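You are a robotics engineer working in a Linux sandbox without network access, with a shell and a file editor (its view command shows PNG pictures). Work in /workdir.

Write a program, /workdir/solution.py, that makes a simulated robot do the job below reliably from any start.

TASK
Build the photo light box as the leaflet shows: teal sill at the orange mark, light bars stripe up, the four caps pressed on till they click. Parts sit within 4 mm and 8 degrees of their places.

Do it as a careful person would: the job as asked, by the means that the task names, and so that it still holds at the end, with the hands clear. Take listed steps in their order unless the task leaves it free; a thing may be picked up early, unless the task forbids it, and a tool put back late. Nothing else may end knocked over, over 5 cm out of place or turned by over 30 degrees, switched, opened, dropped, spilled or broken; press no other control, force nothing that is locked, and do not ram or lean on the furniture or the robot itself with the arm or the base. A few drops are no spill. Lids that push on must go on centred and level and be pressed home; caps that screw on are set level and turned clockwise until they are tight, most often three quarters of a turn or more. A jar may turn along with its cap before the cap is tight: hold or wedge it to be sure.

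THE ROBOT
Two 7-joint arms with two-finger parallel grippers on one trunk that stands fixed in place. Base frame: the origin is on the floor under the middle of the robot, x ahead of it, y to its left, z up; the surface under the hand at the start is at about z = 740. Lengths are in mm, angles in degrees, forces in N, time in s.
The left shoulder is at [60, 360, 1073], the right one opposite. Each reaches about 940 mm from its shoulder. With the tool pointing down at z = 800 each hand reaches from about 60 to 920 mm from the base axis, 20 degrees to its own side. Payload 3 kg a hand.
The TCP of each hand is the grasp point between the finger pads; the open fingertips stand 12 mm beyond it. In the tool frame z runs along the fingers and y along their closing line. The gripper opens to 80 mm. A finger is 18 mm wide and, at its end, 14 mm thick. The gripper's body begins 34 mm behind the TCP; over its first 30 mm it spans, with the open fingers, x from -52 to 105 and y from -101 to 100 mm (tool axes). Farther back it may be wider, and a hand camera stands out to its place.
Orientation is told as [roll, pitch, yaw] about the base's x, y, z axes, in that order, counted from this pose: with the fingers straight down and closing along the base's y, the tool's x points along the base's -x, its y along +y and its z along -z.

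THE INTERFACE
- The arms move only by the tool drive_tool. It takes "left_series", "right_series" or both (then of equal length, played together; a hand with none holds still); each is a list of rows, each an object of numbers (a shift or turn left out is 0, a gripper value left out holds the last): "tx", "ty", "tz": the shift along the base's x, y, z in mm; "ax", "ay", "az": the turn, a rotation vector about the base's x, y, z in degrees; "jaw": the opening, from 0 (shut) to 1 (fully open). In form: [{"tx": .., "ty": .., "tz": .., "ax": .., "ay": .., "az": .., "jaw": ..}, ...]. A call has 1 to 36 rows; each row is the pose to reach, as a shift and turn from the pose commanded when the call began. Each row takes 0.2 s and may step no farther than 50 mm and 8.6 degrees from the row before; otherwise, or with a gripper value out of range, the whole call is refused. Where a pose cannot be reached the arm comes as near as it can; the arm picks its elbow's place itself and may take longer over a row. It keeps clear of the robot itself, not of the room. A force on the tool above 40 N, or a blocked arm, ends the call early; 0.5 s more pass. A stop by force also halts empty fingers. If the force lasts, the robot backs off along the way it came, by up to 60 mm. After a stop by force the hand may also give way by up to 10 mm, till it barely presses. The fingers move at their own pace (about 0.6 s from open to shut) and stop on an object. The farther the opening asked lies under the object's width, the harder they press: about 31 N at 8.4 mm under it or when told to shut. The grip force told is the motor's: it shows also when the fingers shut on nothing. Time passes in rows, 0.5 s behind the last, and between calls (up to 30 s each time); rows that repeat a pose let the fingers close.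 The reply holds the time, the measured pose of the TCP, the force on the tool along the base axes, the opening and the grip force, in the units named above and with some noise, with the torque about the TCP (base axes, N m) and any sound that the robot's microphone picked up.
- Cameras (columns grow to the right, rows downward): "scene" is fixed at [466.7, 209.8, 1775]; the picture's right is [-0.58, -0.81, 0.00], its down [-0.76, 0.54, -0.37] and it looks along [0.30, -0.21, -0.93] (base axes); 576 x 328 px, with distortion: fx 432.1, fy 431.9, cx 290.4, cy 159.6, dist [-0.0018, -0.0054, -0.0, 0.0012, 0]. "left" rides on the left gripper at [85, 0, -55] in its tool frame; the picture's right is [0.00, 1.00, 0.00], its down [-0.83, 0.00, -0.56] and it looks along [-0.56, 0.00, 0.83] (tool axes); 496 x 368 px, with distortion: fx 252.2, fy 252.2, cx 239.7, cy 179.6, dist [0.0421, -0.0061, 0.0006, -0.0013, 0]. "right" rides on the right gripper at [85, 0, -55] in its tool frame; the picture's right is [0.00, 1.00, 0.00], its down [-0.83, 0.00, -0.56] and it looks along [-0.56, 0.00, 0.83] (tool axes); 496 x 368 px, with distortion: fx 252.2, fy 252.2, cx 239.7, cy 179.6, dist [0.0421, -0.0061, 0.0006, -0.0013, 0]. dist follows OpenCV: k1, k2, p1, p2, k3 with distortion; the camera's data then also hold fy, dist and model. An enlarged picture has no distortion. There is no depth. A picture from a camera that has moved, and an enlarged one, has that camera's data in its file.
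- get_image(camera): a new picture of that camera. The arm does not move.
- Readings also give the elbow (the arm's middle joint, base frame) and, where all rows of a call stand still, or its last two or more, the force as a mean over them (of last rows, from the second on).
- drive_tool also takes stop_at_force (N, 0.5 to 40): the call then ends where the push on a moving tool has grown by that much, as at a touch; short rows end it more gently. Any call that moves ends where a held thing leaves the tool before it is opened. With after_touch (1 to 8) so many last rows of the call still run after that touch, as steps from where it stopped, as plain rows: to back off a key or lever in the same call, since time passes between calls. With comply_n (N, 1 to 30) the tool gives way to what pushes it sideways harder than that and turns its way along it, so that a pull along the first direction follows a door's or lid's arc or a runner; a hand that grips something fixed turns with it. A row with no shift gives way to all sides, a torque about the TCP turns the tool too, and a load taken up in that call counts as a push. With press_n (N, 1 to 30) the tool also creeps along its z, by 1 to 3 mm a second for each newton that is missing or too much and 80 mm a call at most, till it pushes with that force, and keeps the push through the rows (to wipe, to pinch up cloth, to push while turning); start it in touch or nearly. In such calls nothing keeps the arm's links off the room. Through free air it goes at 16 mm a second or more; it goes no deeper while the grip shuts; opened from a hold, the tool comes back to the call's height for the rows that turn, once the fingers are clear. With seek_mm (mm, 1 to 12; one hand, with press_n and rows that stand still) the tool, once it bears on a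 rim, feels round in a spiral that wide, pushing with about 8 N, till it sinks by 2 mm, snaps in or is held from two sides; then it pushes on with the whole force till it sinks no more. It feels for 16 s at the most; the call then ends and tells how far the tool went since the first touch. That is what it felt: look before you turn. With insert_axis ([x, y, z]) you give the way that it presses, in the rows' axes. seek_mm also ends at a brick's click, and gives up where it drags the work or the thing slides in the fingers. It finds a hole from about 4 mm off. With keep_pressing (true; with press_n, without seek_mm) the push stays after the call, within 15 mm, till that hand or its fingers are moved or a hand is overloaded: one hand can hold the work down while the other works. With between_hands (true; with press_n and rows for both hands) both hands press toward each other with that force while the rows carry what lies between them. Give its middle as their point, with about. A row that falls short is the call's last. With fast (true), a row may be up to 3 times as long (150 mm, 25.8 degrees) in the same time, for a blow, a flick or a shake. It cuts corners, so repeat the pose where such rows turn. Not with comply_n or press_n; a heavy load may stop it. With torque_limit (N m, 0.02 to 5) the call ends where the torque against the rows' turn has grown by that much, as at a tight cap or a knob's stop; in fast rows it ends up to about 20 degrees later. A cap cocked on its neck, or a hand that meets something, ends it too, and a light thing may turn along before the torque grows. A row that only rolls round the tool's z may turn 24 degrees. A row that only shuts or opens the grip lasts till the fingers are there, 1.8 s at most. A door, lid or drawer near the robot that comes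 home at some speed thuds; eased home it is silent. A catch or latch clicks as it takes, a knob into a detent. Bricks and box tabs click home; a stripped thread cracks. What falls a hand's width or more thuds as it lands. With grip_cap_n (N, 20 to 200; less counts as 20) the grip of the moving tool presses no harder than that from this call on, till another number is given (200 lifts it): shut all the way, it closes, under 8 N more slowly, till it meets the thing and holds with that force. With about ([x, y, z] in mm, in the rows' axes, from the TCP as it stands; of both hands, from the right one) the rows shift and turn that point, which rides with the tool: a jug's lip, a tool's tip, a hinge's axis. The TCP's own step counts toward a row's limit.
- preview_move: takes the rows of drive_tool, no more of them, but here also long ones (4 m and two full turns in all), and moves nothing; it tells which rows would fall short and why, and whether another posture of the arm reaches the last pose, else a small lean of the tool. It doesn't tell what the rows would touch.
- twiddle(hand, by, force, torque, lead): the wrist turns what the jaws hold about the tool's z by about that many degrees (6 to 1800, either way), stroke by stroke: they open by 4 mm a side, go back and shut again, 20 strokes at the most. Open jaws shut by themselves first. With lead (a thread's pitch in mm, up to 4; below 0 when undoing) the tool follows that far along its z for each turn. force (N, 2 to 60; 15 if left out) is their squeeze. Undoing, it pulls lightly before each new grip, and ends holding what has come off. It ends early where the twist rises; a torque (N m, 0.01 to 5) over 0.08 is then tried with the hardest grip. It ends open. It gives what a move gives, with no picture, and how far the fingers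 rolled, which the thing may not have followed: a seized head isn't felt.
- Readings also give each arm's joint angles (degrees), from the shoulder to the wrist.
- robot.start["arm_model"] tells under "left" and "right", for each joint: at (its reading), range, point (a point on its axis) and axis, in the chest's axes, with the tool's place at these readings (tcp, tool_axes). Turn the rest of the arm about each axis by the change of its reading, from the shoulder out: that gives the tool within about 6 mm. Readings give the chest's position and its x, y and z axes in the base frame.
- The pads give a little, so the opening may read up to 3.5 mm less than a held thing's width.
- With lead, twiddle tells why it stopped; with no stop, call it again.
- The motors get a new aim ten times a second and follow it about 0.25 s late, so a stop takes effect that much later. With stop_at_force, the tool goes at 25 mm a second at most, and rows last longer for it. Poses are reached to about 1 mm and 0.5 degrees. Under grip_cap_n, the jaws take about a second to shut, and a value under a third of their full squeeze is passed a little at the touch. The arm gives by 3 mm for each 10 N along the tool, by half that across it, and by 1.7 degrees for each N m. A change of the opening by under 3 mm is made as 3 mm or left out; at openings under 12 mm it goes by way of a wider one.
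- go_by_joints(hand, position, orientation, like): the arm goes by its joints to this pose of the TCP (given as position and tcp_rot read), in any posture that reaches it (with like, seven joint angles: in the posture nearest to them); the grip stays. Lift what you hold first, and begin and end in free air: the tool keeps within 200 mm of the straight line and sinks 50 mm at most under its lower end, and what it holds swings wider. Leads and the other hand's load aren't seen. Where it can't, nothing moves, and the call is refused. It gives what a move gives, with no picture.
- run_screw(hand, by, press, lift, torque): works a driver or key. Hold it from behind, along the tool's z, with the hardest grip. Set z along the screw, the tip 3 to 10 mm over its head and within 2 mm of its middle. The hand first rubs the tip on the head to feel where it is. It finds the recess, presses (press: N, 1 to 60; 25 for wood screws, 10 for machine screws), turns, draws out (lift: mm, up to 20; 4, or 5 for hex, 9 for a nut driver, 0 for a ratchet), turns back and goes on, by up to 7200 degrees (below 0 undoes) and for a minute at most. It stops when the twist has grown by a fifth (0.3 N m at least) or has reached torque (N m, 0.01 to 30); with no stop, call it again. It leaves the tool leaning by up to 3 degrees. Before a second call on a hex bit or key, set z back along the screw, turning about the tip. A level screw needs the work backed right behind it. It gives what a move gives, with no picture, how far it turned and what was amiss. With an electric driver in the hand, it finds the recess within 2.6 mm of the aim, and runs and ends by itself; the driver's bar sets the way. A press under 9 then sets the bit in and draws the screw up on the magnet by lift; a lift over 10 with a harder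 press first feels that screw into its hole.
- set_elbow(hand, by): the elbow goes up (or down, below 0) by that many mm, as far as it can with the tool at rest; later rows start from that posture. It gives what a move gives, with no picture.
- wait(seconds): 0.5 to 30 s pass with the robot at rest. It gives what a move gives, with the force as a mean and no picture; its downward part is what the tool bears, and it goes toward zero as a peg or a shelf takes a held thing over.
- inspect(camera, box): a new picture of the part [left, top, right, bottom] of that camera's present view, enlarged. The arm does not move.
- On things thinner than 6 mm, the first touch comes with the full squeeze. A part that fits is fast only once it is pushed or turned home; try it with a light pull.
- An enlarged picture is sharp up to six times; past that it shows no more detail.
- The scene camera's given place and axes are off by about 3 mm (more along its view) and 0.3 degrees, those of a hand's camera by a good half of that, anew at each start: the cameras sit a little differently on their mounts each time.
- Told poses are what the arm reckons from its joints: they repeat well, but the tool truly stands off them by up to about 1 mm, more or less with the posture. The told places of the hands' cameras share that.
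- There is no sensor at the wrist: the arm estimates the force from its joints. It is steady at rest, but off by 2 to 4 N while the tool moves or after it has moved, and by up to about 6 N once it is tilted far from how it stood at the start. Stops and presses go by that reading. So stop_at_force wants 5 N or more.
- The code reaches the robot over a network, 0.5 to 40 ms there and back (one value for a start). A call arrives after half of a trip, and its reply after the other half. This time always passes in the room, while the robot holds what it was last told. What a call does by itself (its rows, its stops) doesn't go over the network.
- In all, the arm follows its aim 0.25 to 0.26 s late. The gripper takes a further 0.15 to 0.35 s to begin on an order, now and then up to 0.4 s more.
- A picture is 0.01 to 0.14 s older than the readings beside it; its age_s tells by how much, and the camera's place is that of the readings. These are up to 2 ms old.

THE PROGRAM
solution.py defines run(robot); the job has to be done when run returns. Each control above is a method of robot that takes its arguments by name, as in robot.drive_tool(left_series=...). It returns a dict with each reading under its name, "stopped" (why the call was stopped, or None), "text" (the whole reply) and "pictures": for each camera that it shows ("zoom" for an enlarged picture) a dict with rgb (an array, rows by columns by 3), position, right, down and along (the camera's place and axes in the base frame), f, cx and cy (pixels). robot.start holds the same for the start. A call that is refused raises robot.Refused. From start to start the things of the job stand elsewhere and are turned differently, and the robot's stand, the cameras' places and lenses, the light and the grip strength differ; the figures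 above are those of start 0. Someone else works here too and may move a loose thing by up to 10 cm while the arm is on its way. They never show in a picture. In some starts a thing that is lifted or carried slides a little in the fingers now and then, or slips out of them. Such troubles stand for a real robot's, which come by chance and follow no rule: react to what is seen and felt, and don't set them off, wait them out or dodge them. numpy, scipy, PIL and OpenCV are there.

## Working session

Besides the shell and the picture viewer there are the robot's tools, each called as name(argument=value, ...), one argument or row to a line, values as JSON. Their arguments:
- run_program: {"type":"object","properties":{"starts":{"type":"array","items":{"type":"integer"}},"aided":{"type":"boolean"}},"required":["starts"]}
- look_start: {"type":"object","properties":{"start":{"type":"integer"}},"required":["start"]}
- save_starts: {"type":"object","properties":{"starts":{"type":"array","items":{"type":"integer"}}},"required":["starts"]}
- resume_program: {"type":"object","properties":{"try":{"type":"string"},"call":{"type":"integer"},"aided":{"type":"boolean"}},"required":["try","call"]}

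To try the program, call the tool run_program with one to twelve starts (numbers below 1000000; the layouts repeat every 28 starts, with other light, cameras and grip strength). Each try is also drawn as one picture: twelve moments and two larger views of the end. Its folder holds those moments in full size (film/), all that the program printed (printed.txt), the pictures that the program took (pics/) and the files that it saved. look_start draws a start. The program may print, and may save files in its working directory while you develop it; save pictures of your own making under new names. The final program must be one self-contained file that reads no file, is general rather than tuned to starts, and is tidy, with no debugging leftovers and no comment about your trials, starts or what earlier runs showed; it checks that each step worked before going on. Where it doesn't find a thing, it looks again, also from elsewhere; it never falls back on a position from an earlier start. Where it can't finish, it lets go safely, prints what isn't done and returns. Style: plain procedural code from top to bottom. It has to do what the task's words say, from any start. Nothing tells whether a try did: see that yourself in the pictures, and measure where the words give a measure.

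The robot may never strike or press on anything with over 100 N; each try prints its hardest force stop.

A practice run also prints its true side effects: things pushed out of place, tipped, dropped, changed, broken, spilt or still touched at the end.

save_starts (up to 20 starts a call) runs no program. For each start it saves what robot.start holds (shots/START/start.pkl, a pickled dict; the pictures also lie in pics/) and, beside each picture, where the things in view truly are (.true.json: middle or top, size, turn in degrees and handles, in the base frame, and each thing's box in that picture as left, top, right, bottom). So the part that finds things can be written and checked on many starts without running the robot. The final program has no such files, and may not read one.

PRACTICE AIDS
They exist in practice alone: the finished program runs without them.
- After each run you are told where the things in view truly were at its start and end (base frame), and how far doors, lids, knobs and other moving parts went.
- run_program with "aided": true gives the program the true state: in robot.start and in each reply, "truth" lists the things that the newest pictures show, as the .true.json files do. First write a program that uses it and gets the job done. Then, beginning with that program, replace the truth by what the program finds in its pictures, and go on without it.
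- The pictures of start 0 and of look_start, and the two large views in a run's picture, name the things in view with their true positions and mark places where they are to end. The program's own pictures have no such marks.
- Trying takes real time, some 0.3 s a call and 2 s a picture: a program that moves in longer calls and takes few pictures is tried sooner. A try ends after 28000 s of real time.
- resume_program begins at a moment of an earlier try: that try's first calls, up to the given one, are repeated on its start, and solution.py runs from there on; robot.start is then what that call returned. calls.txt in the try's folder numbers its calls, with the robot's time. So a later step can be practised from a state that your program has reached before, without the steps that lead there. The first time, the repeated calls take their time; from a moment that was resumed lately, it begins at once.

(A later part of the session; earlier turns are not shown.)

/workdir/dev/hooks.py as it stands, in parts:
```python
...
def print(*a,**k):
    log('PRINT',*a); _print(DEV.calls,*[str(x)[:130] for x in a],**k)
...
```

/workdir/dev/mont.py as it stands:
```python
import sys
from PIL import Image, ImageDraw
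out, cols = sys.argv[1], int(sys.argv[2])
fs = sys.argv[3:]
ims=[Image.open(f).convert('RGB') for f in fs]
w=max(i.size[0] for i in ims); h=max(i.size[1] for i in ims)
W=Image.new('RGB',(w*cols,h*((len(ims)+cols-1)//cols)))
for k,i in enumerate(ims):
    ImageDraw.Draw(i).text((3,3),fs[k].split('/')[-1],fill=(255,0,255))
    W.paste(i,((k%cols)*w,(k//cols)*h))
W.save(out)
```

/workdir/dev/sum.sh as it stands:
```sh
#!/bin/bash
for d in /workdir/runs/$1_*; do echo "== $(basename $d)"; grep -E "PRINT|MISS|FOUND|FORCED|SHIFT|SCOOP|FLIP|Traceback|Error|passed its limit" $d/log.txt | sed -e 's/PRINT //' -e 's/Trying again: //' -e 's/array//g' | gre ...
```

run_program(
  starts=[0,1,2,3,5,6,8,10],
  aided=true,
)

```text
start 0: the program ran to its end; ended at 2067 s after 1052 calls; force stops 0; side effects: none; picture: runs/021_start0/film.png
truly, at the start (base frame, mm): light box base middle [710.0, -37.0, 762.0], turned -98.0 degrees; show plinth middle [743.0, 143.0, 759.0], turned 163.0 degrees; grooved post middle [872.0, 124.0, 827.0], turned -92.0 degrees; grooved post middle [855.0, -198.0, 827.0], turned -90.0 degrees; grooved post middle [802.0, 126.0, 827.0], turned -92.0 degrees; grooved post middle [785.0, -198.0, 827.0], turned -90.0 degrees; backdrop panel middle [880.0, 291.0, 800.0], turned -92.0 degrees; diffuser panel middle [825.0, 293.0, 800.0], turned -92.0 degrees; diffuser panel middle [770.0, 295.0, 800.0], turned -92.0 degrees; front sill middle [718.0, 296.0, 762.0], turned -92.0 degrees; side rail middle [669.0, 277.0, 760.0], turned -92.0 degrees; light bar middle [647.0, -310.0, 761.0], turned -90.0 degrees; side rail middle [617.0, 279.0, 760.0], turned -92.0 degrees; light bar middle [595.0, -310.0, 761.0], turned -90.0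 degrees; diffuser roof middle [812.0, -355.0, 761.0], turned -90.0 degrees; corner cap middle [772.0, -233.0, 755.0], turned -12.0 degrees
truly, at the end (base frame, mm): light box base middle [666.0, -19.0, 762.0], turned -98.0 degrees; show plinth middle [698.0, 145.0, 759.0], turned -47.0 degrees; grooved post middle [602.0, 66.0, 825.0], turned -97.0 degrees; grooved post middle [730.0, -103.0, 825.0], turned -97.0 degrees; grooved post middle [783.0, -4.0, 749.0], turned 56.0 degrees; grooved post middle [750.0, 45.0, 825.0], turned -98.0 degrees; backdrop panel middle [877.0, 291.0, 800.0], turned -92.0 degrees; diffuser panel middle [822.0, 293.0, 800.0], turned -92.0 degrees; diffuser panel middle [767.0, 295.0, 800.0], turned -92.0 degrees; front sill middle [718.0, 296.0, 762.0], turned -92.0 degrees; side rail middle [669.0, 277.0, 760.0], turned -92.0 degrees; light bar middle [647.0, -310.0, 761.0], turned -90.0 degrees; side rail middle [617.0, 279.0, 760.0], turned -92.0 degrees; light bar middle [595.0, -310.0, 761.0], turned -90.0 degrees; diffuser roof middle [812.0, -355.0, 761.0], turned -90.0 degrees; corner cap middle [772.0, -233.0, 755.0], turned -12.0 degrees
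774 GAVE UP plinth the plinth does not stay upright
1052 GAVE UP post no hand can bring the post to its place

start 1: the program ran to its end; ended at 1599 s after 796 calls; force stops 0; side effects: lightbox side1 is still touched; picture: runs/021_start1/film.png
truly, at the start (base frame, mm): light box base middle [746.0, -94.0, 762.0], turned -93.0 degrees; show plinth middle [694.0, 134.0, 759.0], turned 72.0 degrees; grooved post middle [831.0, 92.0, 827.0], turned -96.0 degrees; grooved post middle [832.0, -254.0, 827.0], turned -91.0 degrees; grooved post middle [762.0, 99.0, 827.0], turned -96.0 degrees; grooved post middle [762.0, -252.0, 827.0], turned -91.0 degrees; backdrop panel middle [852.0, 257.0, 800.0], turned -96.0 degrees; diffuser panel middle [797.0, 263.0, 800.0], turned -96.0 degrees; diffuser panel middle [742.0, 269.0, 800.0], turned -96.0 degrees; front sill middle [691.0, 275.0, 762.0], turned -96.0 degrees; side rail middle [641.0, 259.0, 760.0], turned -96.0 degrees; light bar middle [621.0, -361.0, 761.0], turned -91.0 degrees; side rail middle [589.0, 265.0, 760.0], turned -96.0 degrees; light bar middle [569.0, -360.0, 761.0], turned -91.0 degrees; diffuser roof middle [785.0, -410.0, 761.0], turned -91.0 degrees; corner cap middle [724.0, -300.0, 755.0], turned -151.0 degrees
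truly, at the end (base frame, mm): light box base middle [633.0, -33.0, 762.0], turned -97.0 degrees; show plinth middle [633.0, -34.0, 783.0], turned 33.0 degrees; grooved post middle [549.0, -99.0, 825.0], turned -7.0 degrees; grooved post middle [567.0, 50.0, 825.0], turned -97.0 degrees; grooved post middle [716.0, 32.0, 825.0], turned -97.0 degrees; grooved post middle [698.0, -117.0, 825.0], turned -97.0 degrees; backdrop panel middle [707.0, -43.0, 824.0], turned -97.0 degrees; diffuser panel middle [796.0, 263.0, 800.0], turned -96.0 degrees; diffuser panel middle [662.0, 39.0, 997.0], turned -7.0 degrees; front sill middle [691.0, 275.0, 762.0], turned -96.0 degrees; side rail middle [641.0, 259.0, 760.0], turned -96.0 degrees; light bar middle [621.0, -361.0, 761.0], turned -91.0 degrees; side rail middle [589.0, 265.0, 760.0], turned -96.0 degrees; light bar middle [569.0, -360.0, 761.0], turned -91.0 degrees; diffuser roof middle [785.0, -410.0, 761.0], turned -91.0 degrees; corner cap middle [724.0, -300.0, 755.0], turned -151.0 degrees
796 GAVE UP diffuser the diffuser did not go in

start 2: the program ran to its end; ended at 2230 s after 1286 calls; force stops 0; side effects: lightbox roof was dropped, not set down; lightbox rail0 was dropped, not set down; lightbox light1 was dropped, not set down; lightbox light0 was dropped, not set down; lightbox rail1 was dropped, not set down; picture: runs/021_start2/film.png
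truly, at the start (base frame, mm): light box base middle [696.0, -91.0, 762.0], turned -92.0 degrees; show plinth middle [724.0, 110.0, 759.0], turned -58.0 degrees; grooved post middle [871.0, 81.0, 827.0], turned -85.0 degrees; grooved post middle [849.0, -256.0, 827.0], turned -86.0 degrees; grooved post middle [802.0, 75.0, 827.0], turned -85.0 degrees; grooved post middle [779.0, -261.0, 827.0], turned -86.0 degrees; backdrop panel middle [859.0, 248.0, 800.0], turned -85.0 degrees; diffuser panel middle [804.0, 243.0, 800.0], turned -85.0 degrees; diffuser panel middle [749.0, 238.0, 800.0], turned -85.0 degrees; front sill middle [697.0, 234.0, 762.0], turned -85.0 degrees; side rail middle [651.0, 208.0, 760.0], turned -85.0 degrees; light bar middle [649.0, -381.0, 761.0], turned -86.0 degrees; side rail middle [600.0, 204.0, 760.0], turned -85.0 degrees; light bar middle [597.0, -385.0, 761.0], turned -86.0 degrees; diffuser roof middle [816.0, -416.0, 761.0], turned -86.0 degrees; corner cap middle [816.0, -268.0, 755.0], turned 20.0 degrees
truly, at the end (base frame, mm): light box base middle [641.0, -86.0, 762.0], turned -89.0 degrees; show plinth middle [641.0, -86.0, 783.0], turned -77.0 degrees; grooved post middle [567.0, -162.0, 825.0], turned -180.0 degrees; grooved post middle [565.0, -12.0, 826.0], turned 91.0 degrees; grooved post middle [715.0, -10.0, 826.0], turned -89.0 degrees; grooved post middle [717.0, -160.0, 825.0], turned -89.0 degrees; backdrop panel middle [716.0, -85.0, 824.0], turned -89.0 degrees; diffuser panel middle [642.0, -161.0, 824.0], turned 1.0 degrees; diffuser panel middle [640.0, -11.0, 824.0], turned 1.0 degrees; front sill middle [566.0, -88.0, 786.0], turned -89.0 degrees; side rail middle [639.0, -11.0, 882.0],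 turned 1.0 degrees; light bar middle [566.0, -87.0, 891.0], turned 91.0 degrees; side rail middle [641.0, -161.0, 882.0], turned -179.0 degrees; light bar middle [716.0, -85.0, 891.0], turned 91.0 degrees; diffuser roof middle [641.0, -86.0, 894.0], turned -89.0 degrees; corner cap middle [565.0, -12.0, 903.0], turned 74.0 degrees
1286 END

start 3: the program ran to its end; ended at 1088 s after 519 calls; force stops 0; side effects: none; picture: runs/021_start3/film.png
truly, at the start (base frame, mm): light box base middle [700.0, -91.0, 762.0], turned -99.0 degrees; show plinth middle [722.0, 94.0, 759.0], turned -90.0 degrees; grooved post middle [872.0, 82.0, 827.0], turned -90.0 degrees; grooved post middle [832.0, -259.0, 827.0], turned -84.0 degrees; grooved post middle [802.0, 82.0, 827.0], turned -90.0 degrees; grooved post middle [762.0, -267.0, 827.0], turned -84.0 degrees; backdrop panel middle [873.0, 249.0, 800.0], turned -90.0 degrees; diffuser panel middle [818.0, 249.0, 800.0], turned -90.0 degrees; diffuser panel middle [763.0, 249.0, 800.0], turned -90.0 degrees; front sill middle [711.0, 249.0, 762.0], turned -90.0 degrees; side rail middle [663.0, 228.0, 760.0], turned -90.0 degrees; light bar middle [637.0, -393.0, 761.0], turned -84.0 degrees; side rail middle [611.0, 228.0, 760.0], turned -90.0 degrees; light bar middle [585.0, -399.0, 761.0], turned -84.0 degrees; diffuser roof middle [806.0, -420.0, 761.0], turned -84.0 degrees; corner cap middle [753.0, -303.0, 755.0], turned 2.0 degrees
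truly, at the end (base frame, mm): light box base middle [634.0, -65.0, 762.0], turned -101.0 degrees; show plinth middle [634.0, -65.0, 783.0], turned 126.0 degrees; grooved post middle [872.0, 82.0, 827.0], turned -90.0 degrees; grooved post middle [724.0, 101.0, 827.0], turned 85.0 degrees; grooved post middle [802.0, 82.0, 827.0], turned -90.0 degrees; grooved post middle [722.0, -5.0, 825.0], turned -101.0 degrees; front sill middle [711.0, 249.0, 762.0], turned -90.0 degrees; side rail middle [663.0, 228.0, 760.0], turned -90.0 degrees; light bar middle [637.0, -393.0, 761.0], turned -84.0 degrees; side rail middle [611.0, 228.0, 760.0], turned -90.0 degrees; light bar middle [585.0, -399.0, 761.0], turned -84.0 degrees; diffuser roof middle [806.0, -420.0, 761.0], turned -84.0 degrees; corner cap middle [753.0, -303.0, 755.0], turned 2.0 degrees; corner cap middle [688.0, -352.0, 755.0], turned -84.0 degrees; corner cap middle [699.0, -401.0, 755.0], turned 157.0 degrees; corner cap middle [723.0, -454.0, 755.0], turned 70.0 degrees
519 GAVE UP post the post slipped out of the fingers

start 5: the program ran to its end; ended at 1289 s after 613 calls; force stops 0; side effects: lightbox plinth is still touched; picture: runs/021_start5/film.png
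truly, at the start (base frame, mm): light box base middle [649.0, 391.0, 762.0], turned -40.0 degrees; show plinth middle [500.0, 494.0, 759.0], turned -51.0 degrees; grooved post middle [623.0, 580.0, 827.0], turned -51.0 degrees; grooved post middle [863.0, 352.0, 827.0], turned -50.0 degrees; grooved post middle [569.0, 535.0, 827.0], turned -51.0 degrees; grooved post middle [810.0, 307.0, 827.0], turned -50.0 degrees; backdrop panel middle [518.0, 710.0, 800.0], turned -51.0 degrees; diffuser panel middle [476.0, 675.0, 800.0], turned -51.0 degrees; diffuser panel middle [434.0, 640.0, 800.0], turned -51.0 degrees; front sill middle [393.0, 607.0, 762.0], turned -51.0 degrees; side rail middle [370.0, 560.0, 760.0], turned -51.0 degrees; light bar middle [777.0, 132.0, 761.0], turned -50.0 degrees; side rail middle [330.0, 527.0, 760.0], turned -51.0 degrees; light bar middle [737.0, 99.0, 761.0], turned -50.0 degrees; diffuser roof middle [932.0, 205.0, 761.0], turned -50.0 degrees; corner cap middle [798.0, 246.0, 755.0], turned -46.0 degrees
truly, at the end (base frame, mm): light box base middle [696.0, 436.0, 762.0], turned -42.0 degrees; show plinth middle [434.0, 443.0, 759.0], turned 135.0 degrees; grooved post middle [478.0, 431.0, 757.0], turned 130.0 degrees; grooved post middle [863.0, 352.0, 827.0], turned -50.0 degrees; grooved post middle [569.0, 535.0, 827.0], turned -50.0 degrees; grooved post middle [810.0, 307.0, 827.0], turned -50.0 degrees; backdrop panel middle [517.0, 709.0, 800.0], turned -50.0 degrees; diffuser panel middle [475.0, 674.0, 800.0], turned -50.0 degrees; diffuser panel middle [432.0, 639.0, 800.0], turned -50.0 degrees; front sill middle [393.0, 607.0, 762.0], turned -50.0 degrees; side rail middle [370.0, 560.0, 760.0], turned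 -50.0 degrees; light bar middle [777.0, 132.0, 761.0], turned -50.0 degrees; side rail middle [330.0, 527.0, 760.0], turned -50.0 degrees; light bar middle [737.0, 99.0, 761.0], turned -50.0 degrees; diffuser roof middle [932.0, 205.0, 761.0], turned -50.0 degrees; corner cap middle [798.0, 246.0, 755.0], turned -46.0 degrees
448 GAVE UP plinth the left arm was stopped: stopped in row 2 (left hand): the arm was blocked; the commanded pose is now the measured one
613 GAVE UP post the post is not where it was

start 6: the program ran to its end; ended at 1823 s after 1079 calls; force stops 0; side effects: none; picture: runs/021_start6/film.png
truly, at the start (base frame, mm): light box base middle [745.0, -36.0, 762.0], turned 82.0 degrees; show plinth middle [746.0, 156.0, 759.0], turned -93.0 degrees; grooved post middle [895.0, 136.0, 827.0], turned -93.0 degrees; grooved post middle [905.0, -198.0, 827.0], turned -90.0 degrees; grooved post middle [825.0, 140.0, 827.0], turned -93.0 degrees; grooved post middle [835.0, -198.0, 827.0], turned -90.0 degrees; backdrop panel middle [906.0, 303.0, 800.0], turned -93.0 degrees; diffuser panel middle [852.0, 306.0, 800.0], turned -93.0 degrees; diffuser panel middle [797.0, 309.0, 800.0], turned -93.0 degrees; front sill middle [745.0, 312.0, 762.0], turned -93.0 degrees; side rail middle [695.0, 294.0, 760.0], turned -93.0 degrees; light bar middle [697.0, -310.0, 761.0], turned -90.0 degrees; side rail middle [643.0, 296.0, 760.0], turned -93.0 degrees; light bar middle [645.0, -310.0, 761.0], turned -90.0 degrees; diffuser roof middle [862.0, -355.0, 761.0], turned -90.0 degrees; corner cap middle [792.0, -197.0, 755.0], turned 179.0 degrees
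truly, at the end (base frame, mm): light box base middle [697.0, 4.0, 762.0], turned 81.0 degrees; show plinth middle [672.0, 155.0, 775.0], turned 89.0 degrees; grooved post middle [635.0, 90.0, 825.0], turned -99.0 degrees; grooved post middle [612.0, -58.0, 825.0], turned -99.0 degrees; grooved post middle [783.0, 66.0, 825.0], turned -99.0 degrees; grooved post middle [760.0, -82.0, 825.0], turned -99.0 degrees; backdrop panel middle [623.0, 16.0, 824.0], turned -99.0 degrees; diffuser panel middle [686.0, -70.0, 824.0], turned -9.0 degrees; diffuser panel middle [710.0, 79.0, 824.0], turned -9.0 degrees; front sill middle [771.0, -7.0, 786.0], turned 81.0 degrees; side rail middle [709.0, 79.0, 882.0], turned -9.0 degrees; light bar middle [697.0, -310.0, 761.0], turned -90.0 degrees; side rail middle [644.0, 295.0, 767.0], turned -93.0 degrees; light bar middle [645.0, -310.0, 761.0], turned -90.0 degrees; diffuser roof middle [862.0, -355.0, 761.0], turned -90.0 degrees; corner cap middle [792.0, -197.0, 755.0], turned 179.0 degrees
530 GAVE UP plinth the plinth was not found
1079 GAVE UP rail no hand can bring the rail to its place

start 8: the program ran to its end; ended at 670 s after 371 calls; force stops 0; side effects: none; picture: runs/021_start8/film.png
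truly, at the start (base frame, mm): light box base middle [757.0, -50.0, 762.0], turned -85.0 degrees; show plinth middle [676.0, 154.0, 759.0], turned 60.0 degrees; grooved post middle [889.0, 131.0, 827.0], turned -96.0 degrees; grooved post middle [886.0, -199.0, 827.0], turned -87.0 degrees; grooved post middle [819.0, 138.0, 827.0], turned -96.0 degrees; grooved post middle [816.0, -202.0, 827.0], turned -87.0 degrees; backdrop panel middle [908.0, 297.0, 800.0], turned -96.0 degrees; diffuser panel middle [853.0, 303.0, 800.0], turned -96.0 degrees; diffuser panel middle [798.0, 308.0, 800.0], turned -96.0 degrees; front sill middle [746.0, 314.0, 762.0], turned -96.0 degrees; side rail middle [696.0, 298.0, 760.0], turned -96.0 degrees; light bar middle [683.0, -320.0, 761.0], turned -87.0 degrees; side rail middle [645.0, 303.0, 760.0], turned -96.0 degrees; light bar middle [631.0, -323.0, 761.0], turned -87.0 degrees; diffuser roof middle [850.0, -358.0, 761.0], turned -87.0 degrees; corner cap middle [752.0, -240.0, 755.0], turned 60.0 degrees
truly, at the end (base frame, mm): light box base middle [697.0, -34.0, 762.0], turned -77.0 degrees; show plinth middle [697.0, -35.0, 783.0], turned 70.0 degrees; grooved post middle [823.0, 17.0, 749.0], turned 58.0 degrees; grooved post middle [640.0, -124.0, 825.0], turned -77.0 degrees; grooved post middle [786.0, -91.0, 825.0], turned -77.0 degrees; backdrop panel middle [908.0, 297.0, 800.0], turned -96.0 degrees; diffuser panel middle [853.0, 303.0, 800.0], turned -96.0 degrees; diffuser panel middle [798.0, 308.0, 800.0], turned -96.0 degrees; front sill middle [746.0, 314.0, 762.0], turned -96.0 degrees; side rail middle [696.0, 298.0, 760.0], turned -96.0 degrees; light bar middle [683.0, -320.0, 761.0], turned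 -87.0 degrees; side rail middle [645.0, 303.0, 760.0], turned -96.0 degrees; light bar middle [631.0, -323.0, 761.0], turned -87.0 degrees; diffuser roof middle [850.0, -358.0, 761.0], turned -87.0 degrees; corner cap middle [752.0, -240.0, 755.0], turned 60.0 degrees; corner cap middle [737.0, -283.0, 755.0], turned -87.0 degrees
371 GAVE UP post no hand can bring the post to its place

start 10: the program ran to its end; ended at 202 s after 167 calls; force stops 0; side effects: lightbox post2 is still touched; picture: runs/021_start10/film.png
truly, at the start (base frame, mm): light box base middle [690.0, 20.0, 762.0], turned -94.0 degrees; show plinth middle [563.0, 236.0, 758.0], turned 74.0 degrees; grooved post middle [844.0, 194.0, 827.0], turned -96.0 degrees; grooved post middle [838.0, -159.0, 827.0], turned -87.0 degrees; grooved post middle [774.0, 201.0, 827.0], turned -96.0 degrees; grooved post middle [768.0, -163.0, 827.0], turned -87.0 degrees; backdrop panel middle [863.0, 360.0, 800.0], turned -96.0 degrees; diffuser panel middle [809.0, 365.0, 800.0], turned -96.0 degrees; diffuser panel middle [754.0, 371.0, 800.0], turned -96.0 degrees; front sill middle [702.0, 377.0, 762.0], turned -96.0 degrees; side rail middle [652.0, 361.0, 760.0], turned -96.0 degrees; light bar middle [636.0, -282.0, 761.0], turned -87.0 degrees; side rail middle [601.0, 366.0, 760.0], turned -96.0 degrees; light bar middle [584.0, -285.0, 761.0], turned -87.0 degrees; diffuser roof middle [803.0, -318.0, 761.0], turned -87.0 degrees; corner cap middle [703.0, -210.0, 755.0], turned -22.0 degrees
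truly, at the end (base frame, mm): light box base middle [650.0, 2.0, 762.0], turned -92.0 degrees; show plinth middle [650.0, 3.0, 783.0], turned 37.0 degrees; grooved post middle [838.0, -159.0, 827.0], turned -87.0 degrees; grooved post middle [719.0, 74.0, 875.0], turned -92.0 degrees; grooved post middle [768.0, -163.0, 827.0], turned -87.0 degrees; backdrop panel middle [863.0, 360.0, 800.0], turned -96.0 degrees; diffuser panel middle [809.0, 365.0, 800.0], turned -96.0 degrees; diffuser panel middle [754.0, 371.0, 800.0], turned -96.0 degrees; front sill middle [702.0, 377.0, 762.0], turned -96.0 degrees; light bar middle [636.0, -282.0, 761.0], turned -87.0 degrees; light bar middle [584.0, -285.0, 761.0], turned -87.0 degrees; diffuser roof middle [803.0, -318.0, 761.0], turned -87.0 degrees; corner cap middle [703.0, -210.0, 755.0], turned -22.0 degrees; corner cap middle [689.0, -244.0, 755.0], turned -87.0 degrees; corner cap middle [686.0, -281.0, 755.0], turned 40.0 degrees; corner cap middle [696.0, -374.0, 755.0], turned -87.0 degrees
167 GAVE UP post the post did not go in
```

```bash
cd /workdir; dev/sum.sh 021
```

```text
== 021_start0
FORCED DROP plinth 10 81
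FOUND plinth [719.19 118.24 758.18] tilt 180 54s ('err', ([-1.81,  0.24, -0.82]), 0)
SHIFT plinth left 43.2 180 [0. 0. 8.] 0 0
FOUND plinth [722.88 166.12 758.42] tilt 180 85s ('err', ([-1.12,  0.12, -0.58]), 0)
SHIFT plinth left 5.8 -135 [-6.36  0.    4.64] 0 0
FOUND plinth [712.09 151.6  775.43] tilt 90 227s ('err', ([-0.91,  0.6 ,  0.43]), 90)
SHIFT plinth left 5.5 -45 [-2.12  0.   13.12] 0 0
FOUND plinth [719.   145.11 758.19] tilt 180 87s ('err', ([-2.  ,  0.11, -0.81]), 0)
SHIFT plinth left 6.2 -135 [-8.49  0.    2.51] 0 0
FOUND plinth [644.29 138.51 775.74] tilt 90 172s ('err', ([-1.71, -0.49,  0.74]), 90)
SHIFT plinth left 33.4 -90 [-3.  0. 11.] 0 0
again the plinth does not stay upright
FOUND plinth [632.96 125.16 775.09] tilt 90 82s ('err', ([-2.04,  0.16,  0.09]), 90)
SHIFT plinth left 7.3 -45 [-4.24  0.   15.24] 0 0
FOUND plinth [695.25 145.18 758.32] tilt 179 74s ('err', ([-1.75,  0.18, -0.68]), 0)
SHIFT plinth left 5.8 -135 [-8.49  0.    2.51] 0 0
FOUND plinth [644.75 153.   776.34] tilt 90 164s ('err', ([-1.25, -0.  ,  1.34]), 90)
SHIFT plinth left 33.1 -90 [-3.  0. 11.] 0 0
FOUND plinth [630.31 146.36 775.85] tilt 89 75s ('err', ([-1.69,  0.36,  0.85]), 90)
SHIFT plinth left 6.8 -45 [-4.24  0.   15.24] 0 0
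FOUND plinth [695.57 145.73 758.39] tilt 180 84s ('err', ([-1.43, -0.27, -0.61]), 0)
SHIFT plinth left 6.0 -135 [-8.49  0.    2.51] 0 0
again the plinth does not stay upright
FOUND plinth [644.29 150.33 775.84] tilt 90 56s ('err', ([-1.71,  0.33,  0.84]), 90)
SHIFT plinth left 33.0 -90 [-3.  0. 11.] 0 0
FOUND plinth [641.61 148.24 775.09] tilt 86 71s ('err', ([-1.39,  0.24,  0.09]), 86)
SHIFT plinth left 5.3 -45 [-2.12  0.   13.12] 0 0
FOUND plinth [696.03 145.35 758.68] tilt 180 56s ('err', ([-1.97,  0.35, -0.32]), 0)
SHIFT plinth left 5.9 -135 [-8.49  0.    2.51] 0 0
FOUND plinth [644.33 153.24 775.29] tilt 90 52s ('err', ([-1.67,  0.24,  0.29]), 90)
SHIFT plinth left 33.2 -90 [-3.  0. 11.] 0 0
FOUND plinth [634.78 147.   775.27] tilt 90 45s ('err', ([-1.22,  0.  ,  0.27]), 90)
SHIFT plinth left 7.1 -45 [-4.24  0.   15.24] 0 0
again the plinth does not stay upright
GAVE UP plinth the plinth does not stay upright
FORCED DROP post 4 785
FOUND post [781.58  -3.66 749.1 ] tilt 90 74s ('err', ([-1.42,  0.34,  0.1 ]), 90)
FORCED DROP post 14 829
FOUND post [752.24  -9.63 851.99] tilt 0 56s ('err', ([-0.76,  1.37,  0.99]), 0)
again no hand can bring the post to its place
FOUND post [781.1   23.35 749.07] tilt 90 73s ('err', ([-1.9 , 27.35,  0.07]), 90)
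again no hand can bring the post to its place
FOUND post [781.1   -4.81 750.14] tilt 90 134s ('err', ([-1.9 , -0.81,  1.14]), 90)
again no hand can bring the post to its place
FOUND post [781.15  23.7  749.49] tilt 90 72s ('err', ([-1.85, 27.7 ,  0.49]), 90)
again no hand can bring the post to its place
GAVE UP post no hand can bring the post to its place
== 021_start1
FORCED DROP post 1 110
FOUND post [715.98  32.53 825.75] tilt 0 149s ('err', ([-0.02,  0.53,  0.75]), 0)
FORCED DROP post 9 179
FOUND post [ 698.96 -150.79  819.84] tilt 0 139s ('err', ([-2.04, -0.79,  0.84]), 0)
FORCED DROP post 4 250
again the post was not found
FOUND post [ 884.5  -257.15  781.49] tilt 79 125s ('err', ([-14.5 ,  -0.15,  -2.51]), 79)
SHIFT post right 40.1 -90 [-6.  0. 70.] 0 0
FOUND post [635.24 107.74 757.93] tilt 90 132s ('err', ([ 0.24, -0.26,  0.93]), 90)
SHIFT post left 7.6 65 [  8.16   0.   128.8 ] 0 0
FOUND post [707.43  99.71 827.81] tilt 0 117s ('err', ([ 0.43, -0.29,  0.81]), 0)
FORCED DROP post 8 517
FOUND post [730.09 105.37 769.7 ] tilt 103 98s ('err', ([0.09, 0.37, 0.7 ]), 103)
SHIFT post left 42.4 90 [ 12.   0. 115.] 0 0
FOUND post [749.52 160.87 757.94] tilt 90 85s ('err', ([27.52, -3.13,  0.94]), 90)
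again no hand can bring the post to its place
FOUND post [721.91 163.85 757.7 ] tilt 90 61s ('err', ([-0.09, -0.15,  0.7 ]), 90)
SHIFT post left 9.8 -45 [ -6.36   0.   131.36] 0 0
FOUND post [757.18 159.75 827.85] tilt 0 69s ('err', ([0.18, 0.75, 0.85]), 0)
   MISS 737
again the diffuser did not go in
   MISS 749
again the diffuser did not go in
   MISS 773
again the diffuser did not go in
   MISS 795
again the diffuser did not go in
GAVE UP diffuser the diffuser did not go in
== 021_start10
FORCED DROP post 1 116
   MISS 120
again the post did not go in
   MISS 133
again the post did not go in
   MISS 148
again the post did not go in
   MISS 166
again the post did not go in
GAVE UP post the post did not go in
== 021_start2
FORCED DROP plinth 11 92
FOUND plinth [695.56  71.05 760.53] tilt 0 51s ('err', ([0.56, 0.05, 1.53]), 0)
FORCED DROP post 7 173
FOUND post [ 824.99 -134.29  749.46] tilt 90 166s ('err', ([0.99, 0.71, 0.46]), 90)
again no hand can bring the post to its place
FOUND post [ 826.58 -161.67  749.68] tilt 90 167s ('err', ([  2.58, -26.67,   0.68]), 90)
SHIFT post right 10.4 -65 [ -8.16   0.   128.8 ] 0 0
FOUND post [ 761.34 -176.76  751.82] tilt 89 335s ('err', ([0.34, 0.24, 0.82]), 89)
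SHIFT post right 45.5 -65 [ -8.16   0.   118.8 ] 0 0
FOUND post [687.39  80.63 757.21] tilt 90 189s ('err', ([ 0.39, -0.37,  0.21]), 90)
SHIFT post left 8.5 65 [ 10.88   0.   130.07] 0 0
FOUND post [747.62  63.39 827.81] tilt 0 139s ('err', ([0.62, 0.39, 0.81]), 0)
FORCED DROP rail 7 610
FOUND rail [598.41 202.33 760.5 ] tilt 1 38s ('err', ([0.41, 0.33, 0.5 ]), 0)
FORCED DROP rail 10 653
FOUND rail [652.06 206.78 760.49] tilt 1 37s ('err', ([ 1.06, -0.22,  0.49]), 0)
FORCED DROP bar 12 749
FOUND bar [ 600.61 -369.21  761.38] tilt 1 54s ('err', ([0.61, 0.79, 0.38]), 0)
FORCED DROP bar 6 821
FOUND bar [ 649.25 -381.23  761.51] tilt 1 43s ('err', ([1.25, 0.77, 0.51]), 0)
again the cap is not where it was
FOUND cap [ 830.25 -294.69  755.76] tilt 1 39s ('err', ([1.25, 0.31, 0.76]), 0)
FORCED DROP cap 4 924
FOUND cap [ 718.02 -461.13  756.03] tilt 1 42s ('err', ([-110.98, -166.13,    1.03]), 0)
FORCED DROP cap 3 963
FOUND cap [ 724.29 -378.44  756.39] tilt 1 36s ('err', ([-104.71,  -83.44,    1.39]), 0)
FORCED DROP cap 8 1063
FOUND cap [ 760.26 -304.87  755.76] tilt 1 38s ('err', ([-68.74,  -9.87,   0.76]), 0)
FORCED DROP cap 14 1129
FOUND cap [ 805.24 -266.14  756.37] tilt 0 64s ('err', ([1.24, 0.86, 1.37]), 0)
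FORCED DROP roof 10 1226
FOUND roof [ 818.28 -412.54  761.86] tilt 0 16s ('err', ([1.28, 0.46, 0.86]), 0)
END
== 021_start3
FORCED DROP plinth 9 93
FOUND plinth [672.16  43.95 773.41] tilt 35 206s ('err', ([ 1.16, -0.05,  1.41]), 35)
FORCED DROP post 9 208
FOUND post [ 741.09 -157.3   821.2 ] tilt 0 558s ('err', ([-0.91,  0.7 ,  2.2 ]), 0)
FORCED DROP post 4 351
FOUND post [ 766.69 -142.49  749.45] tilt 90 133s ('err', ([-0.31,  1.51,  0.45]), 90)
SHIFT post right 41.2 90 [ 6.  0. 70.] 0 0
FOUND post [666.92  96.97 756.52] tilt 90 151s ('err', ([-0.08, -1.03, -0.48]), 90)
SHIFT post left 9.3 65 [ 10.88   0.   130.07] 0 0
FOUND post [667.32  96.4  756.85] tilt 90 142s ('err', ([ 0.32, -0.6 , -0.15]), 90)
SHIFT post left 8.8 65 [  8.16   0.   128.8 ] 0 0
FOUND post [724.38 100.64 827.82] tilt 0 140s ('err', ([ 0.38, -0.36,  0.82]), 0)
FORCED DROP post 2 518
== 021_start5
FORCED DROP plinth 9 68
FOUND plinth [502.04 493.2  758.69] tilt 179 39s ('err', ([ 0.04, -0.8 , -0.31]), 0)
SHIFT plinth left 5.9 -135 [-6.36  0.    4.64] 0 0
FOUND plinth [433.41 452.18 775.05] tilt 89 193s ('err', ([-1.59, -1.82,  0.05]), 90)
SHIFT plinth left 7.2 -45 [-2.12  0.   13.12] 0 0
FOUND plinth [436.99 445.41 759.54] tilt 180 78s ('err', ([-0.01, -0.59,  0.54]), 180)
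SHIFT plinth left 5.1 -135 [-6.36  0.    4.64] 0 0
FOUND plinth [437.76 446.08 775.8 ] tilt 90 64s ('err', ([-0.24, -0.92,  0.8 ]), 90)
SHIFT plinth left 6.6 -45 [-2.12  0.   13.12] 0 0
FOUND plinth [435.   443.08 758.33] tilt 180 91s ('err', ([ 0.  , -0.92, -0.67]), 0)
SHIFT plinth left 5.7 -135 [-6.36  0.    4.64] 0 0
again the plinth does not stay upright
FOUND plinth [444.96 441.06 775.27] tilt 90 228s ('err', ([ 0.96, -0.94,  0.27]), 90)
SHIFT plinth left 33.5 -90 [-3.  0. 11.] 0 0
FOUND plinth [443.45 420.87 775.14] tilt 90 79s ('err', ([ 0.45, -1.13,  0.14]), 90)
SHIFT plinth left 7.2 -45 [-2.12  0.   13.12] 0 0
      2 again the left arm was stopped: stopped in row 2 (left hand): the arm was blocked; the commanded pose is now the measured one
GAVE UP plinth the left arm was stopped: stopped in row 2 (left hand): the arm was blocked; the commanded pose is now the measured
FORCED DROP post 5 462
FOUND post [694.06 522.39 781.39] tilt 90 171s ('err', ([ 0.06, -0.61,  0.39]), 90)
SHIFT post left 41.4 -90 [-9.  0. 70.] 0 0
FOUND post [478.19 430.14 757.31] tilt 90 165s ('err', ([ 0.19, -0.86,  0.31]), 90)
SHIFT post left 9.0 -65 [ -8.16   0.   128.8 ] 0 0
again the post is not where it was
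FOUND post [477.92 430.15 757.79] tilt 90 134s ('err', ([-0.08, -0.85,  0.79]), 90)
SHIFT post left 8.5 -65 [ -8.16   0.   128.8 ] 0 0
again the post is not where it was
FOUND post [478.15 429.92 757.12] tilt 90 127s ('err', ([ 0.15, -1.08,  0.12]), 90)
SHIFT post left 9.0 -65 [ -8.16   0.   128.8 ] 0 0
again the post is not where it was
GAVE UP post the post is not where it was
== 021_start6
FORCED DROP plinth 1 98
FOUND plinth [697.11  30.75 787.27] tilt 165 37s ('err', ([ 0.11,  1.75, -2.73]), 16)
SHIFT plinth right 4.1 -135 [-2.12  0.    8.88] 0 0
FOUND plinth [684.87 158.78 773.84] tilt 90 92s ('err', ([-1.13,  1.78, -1.16]), 90)
SHIFT plinth left 7.9 -45 [-6.36  0.   17.36] 0 0
FOUND plinth [743.68 165.89 756.73] tilt 180 66s ('err', ([-0.32,  1.89, -2.27]), 0)
SHIFT plinth left 7.3 -135 [-8.49  0.    2.51] 0 0
FOUND plinth [668.02 167.02 773.66] tilt 90 84s ('err', ([-0.98,  2.02, -1.34]), 90)
SHIFT plinth left 33.9 -90 [-6.  0. 11.] 0 0
FOUND plinth [659.01 148.38 774.24] tilt 90 76s ('err', ([-0.99,  2.38, -0.76]), 90)
SHIFT plinth left 8.2 -45 [-6.36  0.   17.36] 0 0
again the plinth does not stay upright
FOUND plinth [743.93 165.89 756.82] tilt 180 86s ('err', ([-0.07,  1.89, -2.18]), 0)
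SHIFT plinth left 7.2 -135 [-8.49  0.    2.51] 0 0
      2 again the plinth was not found
GAVE UP plinth the plinth was not found
FORCED DROP post 1 550
FOUND post [782.85  68.39 824.31] tilt 0 124s ('err', ([-0.15,  2.39, -0.69]), 0)
FORCED DROP post 8 642
FOUND post [893.96 137.81 826.1 ] tilt 1 118s ('err', ([-0.04,  1.81, -0.9 ]), 0)
   MISS 694
again the post did not go in
   MISS 711
again the post did not go in
FORCED DROP post 5 742
FOUND post [ 876.38 -188.06  827.61] tilt 0 88s ('err', ([ 0.38, -0.06,  0.61]), 0)
FORCED DROP rail 9 940
FOUND rail [642.52 296.83 765.87] tilt 90 28s ('err', ([-1.48,  1.83, -1.13]), 90)
again no hand can bring the rail to its place
FOUND rail [642.57 297.34 766.46] tilt 90 26s ('err', ([-1.43,  2.34, -0.54]), 90)
again no hand can bring the rail to its place
FOUND rail [642.63 297.35 766.67] tilt 90 26s ('err', ([-1.37,  2.35, -0.33]), 90)
again no hand can bring the rail to its place
FOUND rail [642.53 297.36 766.31] tilt 90 27s ('err', ([-1.47,  2.36, -0.69]), 90)
again no hand can bring the rail to its place
GAVE UP rail no hand can bring the rail to its place
== 021_start8
again the base is not where it was
FORCED DROP post 2 120
FOUND post [ 816.79 -201.21  827.8 ] tilt 0 171s ('err', ([0.79, 0.79, 0.8 ]), 0)
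FORCED DROP post 2 218
FOUND post [ 886.79 -197.98  827.77] tilt 0 132s ('err', ([0.79, 1.02, 0.77]), 0)
FORCED DROP post 14 287
FOUND post [823.34  18.08 748.88] tilt 90 151s ('err', ([ 0.34,  1.08, -0.12]), 90)
again no hand can bring the post to its place
FOUND post [823.61  17.7  748.1 ] tilt 90 190s ('err', ([ 0.61,  0.7 , -0.9 ]), 90)
again no hand can bring the post to its place
FOUND post [823.38  17.68 748.86] tilt 90 174s ('err', ([ 0.38,  0.68, -0.14]), 90)
again no hand can bring the post to its place
GAVE UP post no hand can bring the post to its place
```

```bash
cd /workdir && grep -n -A62 "checkpoint backdrop" runs/021_start1/log.txt | cut -c1-150; grep -n -B3 -A22 "FORCED DROP post 1 116" runs/021_start10/log.txt | cut -c1-150
```

```text
206:== checkpoint backdrop call 715 t 1495.4
207-PLAN diffuser left 0.2 0 [ 0.  0. 95.] 0 0
208-  fit136 measure sup 0.69 at [745.27 269.43 748.84] d [-1.2   4.55  0.77] [ 4.01 -0.13 -0.09]
209-  fit137 measure sup 0.80 at [744.66 269.69 748.8 ] d [-0.19 -0.64 -0.  ] [-0.11 -0.01 -0.09]
210-  fit138 measure_in_hand sup 0.67 at [744.81 269.49 778.73] d [0.29 0.22 0.1 ] [ 0.08 -0.26 -0.08]
211-  fit139 measure_in_hand sup 0.67 at [744.73 269.52 778.98] d [0.34 0.12 2.36] [ 0.06  0.12 -0.09]
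212-  fit140 measure sup 0.76 at [568.14  51.14 745.64] d [ 0.44  0.26 -0.44] [ 0.37 -0.44  0.27]
213-  fit141 measure sup 0.86 at [716.05  32.47 745.93] d [0.07 0.63 0.13] [0.25 0.43 0.14]
214-  fit142 measure_in_hand sup 0.47 at [642.52  41.45 923.92] d [-0.09 -0.11  0.03] [0.02 0.05 0.  ]
215-  fit143 measure_in_hand sup 0.57 at [638.12  41.76 921.01] d [ 0.4  -0.14  2.04] [ 0.15 -1.97  0.04]
216-  fit144 measure_in_hand sup 0.49 at [639.74  41.78 902.71] d [ 0.55 -0.28 -7.21] [ 0.11 -0.89  0.15]
217-  STOP 736 stopped in row 12 (left hand): the force on the tool changed by as much as was asked
218-   lowered [-67.52  -0.91 125.63  71.48  -1.02 126.68] [0.4, 0.0, -0.2]
219-   MISS 737
220-PRINT again the diffuser did not go in
221-  fit145 measure sup 0.75 at [567.93  49.53 745.33] d [ 0.13 -0.6  -0.31] [-0.47  0.07  0.03]
222-  fit146 measure sup 0.81 at [715.69  32.67 745.99] d [-0.53 -0.24  0.06] [ 0.18 -0.07 -0.48]
223-  fit147 measure_in_hand sup 0.46 at [639.71  41.43 923.49] d [ 1.43 -0.02 -0.04] [-0.27 -0.77  0.11]
224-  fit148 measure_in_hand sup 0.61 at [637.79  41.29 920.88] d [ 1.19 -0.04  2.3 ] [-0.09 -1.58  0.15]
225-  fit149 measure_in_hand sup 0.47 at [638.59  41.16 912.4 ] d [ 0.76 -0.23  2.83] [ 0.04 -1.36  0.21]
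226-  STOP 748 stopped in row 17 (left hand): the force on the tool changed by as much as was asked
227-   lowered [-68.09  -0.15 117.26  70.9   -0.2  118.78] [-0.5, 0.7, 2.2]
228-   MISS 749
229-PRINT again the diffuser did not go in
230-  fit150 measure sup 0.77 at [567.97  49.69 745.1 ] d [ 0.15  0.12 -0.23] [0.02 0.06 0.08]
231-  fit151 measure sup 0.81 at [715.68  32.9  746.08] d [0.13 0.21 0.09] [0.01 0.08 0.18]
232-  fit152 measure_in_hand sup 0.35 at [642.22  42.25 923.34] d [ 0.73 -0.03 -0.15] [-0.11  0.02  0.01]
233-  fit153 measure_in_hand sup 0.46 at [639.9   42.55 922.69] d [ 1.09 -0.06  4.15] [-0.1  -0.7   0.08]
234-  fit154 measure_in_hand sup 0.39 at [639.19  42.28 905.88] d [ 0.78 -0.11 -3.69] [ 0.12 -1.26  0.18]
235-   lowered [-68.02  -0.65 112.97  70.97  -0.8  114.72] [-0.5, -0.4, 5.5]
236-  fit155 corner_seen sup 0.00 at [642.25  42.17 881.37] d [0. 0. 0.] [ 0.  0. -0.]
237-  STOP 770 stopped in row 8 (left hand): the force on the tool changed by as much as was asked
238-   lowered [-68.94   0.52 108.6   70.06   0.68 108.16] [0.2, -1.3, 1.5]
239-  fit156 corner_seen sup 0.00 at [643.13  42.36 880.46] d [ 0. -0. -0.] [-0. -0.  0.]
240-  STOP 772 stopped in row 7 (left hand): the force on the tool changed by as much as was asked
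241-   lowered [-69.2    0.7  105.9   69.79   0.84 104.5 ] [0.6, -0.4, -0.3]
242-   MISS 773
243-PRINT again the diffuser did not go in
244-  fit157 measure sup 0.78 at [568.31  51.12 744.83] d [-0.12  0.62 -0.27] [ 0.38 -0.14 -0.03]
245-  fit158 measure sup 0.85 at [715.33  32.6  746.17] d [-0.37 -0.09  0.09] [-0.11 -0.03  0.33]
246-  fit159 measure_in_hand sup 0.25 at [639.47  41.58 922.88] d [ 0.75 -0.03 -0.08] [-0.13 -0.25 -0.09]
247-  fit160 measure_in_hand sup 0.45 at [638.26  41.22 914.11] d [ 0.03 -0.09 -3.92] [ 0.14 -0.95  0.08]
248-  fit161 measure_in_hand sup 0.46 at [638.27  41.24 914.08] d [ 0.06 -0.03  5.05] [ 0.1  -0.96  0.13]
249-   lowered [-69.16  -0.32 110.28  69.84  -0.39 110.56] [-0.2, -0.9, -0.7]
250-  fit162 corner_seen sup 0.75 at [640.33  41.52 882.59] d [-0.02  0.   -0.01] [-0. -0.  0.]
251-   lowered [-69.63   0.21  95.36  69.37   0.14  95.88] [0.1, -1.2, -0.2]
252-  STOP 793 stopped in row 7 (left hand): the force on the tool changed by as much as was asked
253-   lowered [-69.2   -0.14  92.76  69.79  -0.21  94.26] [-0.5, -0.4, 1.3]
254-  STOP 794 stopped in row 10 (left hand): the force on the tool changed by as much as was asked
255-   lowered [-70.16   0.63  89.86  68.84   0.58  90.38] [-0.4, 0.1, 1.2]
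256-   MISS 795
257-PRINT again the diffuser did not go in
258-PRINT GAVE UP diffuser the diffuser did not go in
57-  fit53 measure_in_hand sup 0.78 at [729.04  72.31 797.34] d [-0.02  0.   -0.01] [0.02 0.01 0.04]
58-  fit54 measure_in_hand sup 0.80 at [729.18  72.23 796.92] d [-1.25  0.05  4.57] [ 0.13 -0.04  0.05]
59-  fit55 measure_in_hand sup 0.48 at [722.73  72.58 785.38] d [-1.2   0.16  1.88] [ 0.03 -3.    0.01]
60:FORCED DROP post 1 116
61-  STOP 119 stopped in row 7 (left hand): the force on the tool changed by as much as was asked
62-   lowered [ 0.29  0.05 29.39] [1.2, -1.2, 1.8]
63-   MISS 120
64-PRINT again the post did not go in
65-  fit56 measure sup 0.96 at [649.94   1.61 740.15] d [-0.44  0.35  0.01] [-0.03  0.    0.39]
66-  fit57 find_place sup 0.69 at [650.08   1.83 740.14] d [ 0.13  0.23 -0.  ] [-0.  0.  0.]
67-  fit58 measure_in_hand sup 0.29 at [726.38  73.6  796.59] d [ 0.27  0.19 -0.25] [ 0.03 -0.34 -0.01]
68-  fit59 measure_in_hand sup 0.49 at [721.15  74.07 787.15] d [ 0.5  -0.42 -4.78] [ 0.27 -2.26  0.  ]
69-  fit60 measure_in_hand sup 0.47 at [723.26  74.03 781.69] d [ 0.52 -0.34 -1.17] [ 0.22 -1.27  0.01]
70-  STOP 132 stopped in row 10 (left hand): the force on the tool changed by as much as was asked
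71-   lowered [ 0.7  -0.27 25.6 ] [0.0, -1.3, 0.7]
72-   MISS 133
73-PRINT again the post did not go in
74-  fit61 measure sup 0.96 at [650.14   1.4  740.15] d [ 0.2  -0.17  0.01] [-0.03 -0.01  0.01]
75-  fit62 find_place sup 0.74 at [650.27   1.67 740.14] d [ 0.12  0.27 -0.  ] [-0.  0.  0.]
76-  fit63 measure_in_hand sup 0.39 at [730.12  74.99 796.66] d [-0.05 -0.09  0.01] [-0.18  0.15 -0.04]
77-  fit64 measure_in_hand sup 0.44 at [721.84  74.59 785.26] d [-0.47 -0.2  -6.59] [ 0.17 -3.12 -0.03]
78-  fit65 measure_in_hand sup 0.44 at [722.07  74.61 784.63] d [-0.98 -0.22  1.76] [ 0.17 -3.25 -0.04]
79-  STOP 147 stopped in row 10 (left hand): the force on the tool changed by as much as was asked
80-   lowered [ 0.47 -0.07 25.61] [1.8, -1.3, 1.4]
81-   MISS 148
82-PRINT again the post did not go in
```

```bash
cd /workdir && cd runs/021_start1 && grep -E " fit(138|142|145|147|152|159) " truth.txt | python3 -c "
import sys,re
for l in sys.stdin: print(l[:30], re.findall(r'diffuser panel \[[^;]*',l))"; cd ../021_start10;  grep -E " fit(53|58|63) " truth.txt | python3 -c "
import sys,re
for l in sys.stdin: print(l[:30], re.findall(r'grooved post \[[^;]*',l))"; cd /workdir; python3 dev/mont.py m.png 2 runs/021_start1/fit{138,142,143,144}.jpg runs/021_start10/fit{058,059}.jpg; python3 -c "
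from PIL import Image; i=Image.open('/workdir/m.png'); print(i.size); i.thumbnail((1600,1600)); i.save('/workdir/m.png')"
```

```text
725 fit138 tNone held diffuser ['diffuser panel [796.0, 263.0, 800.0] -96.0 4', 'diffuser panel [741.0, 269.0, 830.0] -96.0 4']
726 fit138 tNone held diffuser ['diffuser panel [796.0, 263.0, 800.0] -96.0 4', 'diffuser panel [741.0, 269.0, 830.0] -96.0 4']
732 fit142 tNone held diffuser ['diffuser panel [796.0, 263.0, 800.0] -96.0 4', 'diffuser panel [643.0, 42.0, 976.0] -6.0 0']
733 fit142 tNone held diffuser ['diffuser panel [796.0, 263.0, 800.0] -96.0 4', 'diffuser panel [643.0, 42.0, 976.0] -6.0 0']
737 fit145 tNone held diffuser ['diffuser panel [796.0, 263.0, 800.0] -96.0 4', 'diffuser panel [648.0, 40.0, 953.0] -7.0 5']
742 fit145 tNone held diffuser ['diffuser panel [796.0, 263.0, 800.0] -96.0 4', 'diffuser panel [608.0, 79.0, 991.0] -7.0 5']
745 fit147 tNone held diffuser ['diffuser panel [796.0, 263.0, 800.0] -96.0 4', 'diffuser panel [646.0, 41.0, 979.0] -7.0 5']
746 fit147 tNone held diffuser ['diffuser panel [796.0, 263.0, 800.0] -96.0 4', 'diffuser panel [646.0, 41.0, 979.0] -7.0 5']
757 fit152 tNone held diffuser ['diffuser panel [796.0, 263.0, 800.0] -96.0 4', 'diffuser panel [651.0, 41.0, 981.0] -7.0 8']
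758 fit152 tNone held diffuser ['diffuser panel [796.0, 263.0, 800.0] -96.0 4', 'diffuser panel [651.0, 41.0, 981.0] -7.0 8']
781 fit159 tNone held diffuser ['diffuser panel [796.0, 263.0, 800.0] -96.0 4', 'diffuser panel [658.0, 39.0, 985.0] -7.0 20']
782 fit159 tNone held diffuser ['diffuser panel [796.0, 263.0, 800.0] -96.0 4', 'diffuser panel [658.0, 39.0, 985.0] -7.0 20']
114 fit53 tNone held post: lig ['grooved post [844.0, 194.0, 827.0] -96.0 0', 'grooved post [838.0, -159.0, 827.0] -87.0 0', 'grooved post [728.0, 73.0, 877.0] -92.0 0', 'grooved post [768.0, -163.0, 827.0] -87.0 0']
115 fit53 tNone held post: lig ['grooved post [844.0, 194.0, 827.0] -96.0 0', 'grooved post [838.0, -159.0, 827.0] -87.0 0', 'grooved post [728.0, 73.0, 877.0] -92.0 0', 'grooved post [768.0, -163.0, 827.0] -87.0 0']
129 fit58 tNone held post: lig ['grooved post [844.0, 194.0, 827.0] -96.0 0', 'grooved post [838.0, -159.0, 827.0] -87.0 0', 'grooved post [716.0, 75.0, 866.0] -92.0 7', 'grooved post [768.0, -163.0, 827.0] -87.0 0']
130 fit58 tNone held post: lig ['grooved post [844.0, 194.0, 827.0] -96.0 0', 'grooved post [838.0, -159.0, 827.0] -87.0 0', 'grooved post [716.0, 75.0, 866.0] -92.0 7', 'grooved post [768.0, -163.0, 827.0] -87.0 0']
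142 fit63 tNone held post: lig ['grooved post [844.0, 194.0, 827.0] -96.0 0', 'grooved post [838.0, -159.0, 827.0] -87.0 0', 'grooved post [721.0, 75.0, 875.0] -92.0 10', 'grooved post [768.0, -163.0, 827.0] -87.0 0']
143 fit63 tNone held post: lig ['grooved post [844.0, 194.0, 827.0] -96.0 0', 'grooved post [838.0, -159.0, 827.0] -87.0 0', 'grooved post [721.0, 75.0, 875.0] -92.0 10', 'grooved post [768.0, -163.0, 827.0] -87.0 0']
(1984, 1107)
```

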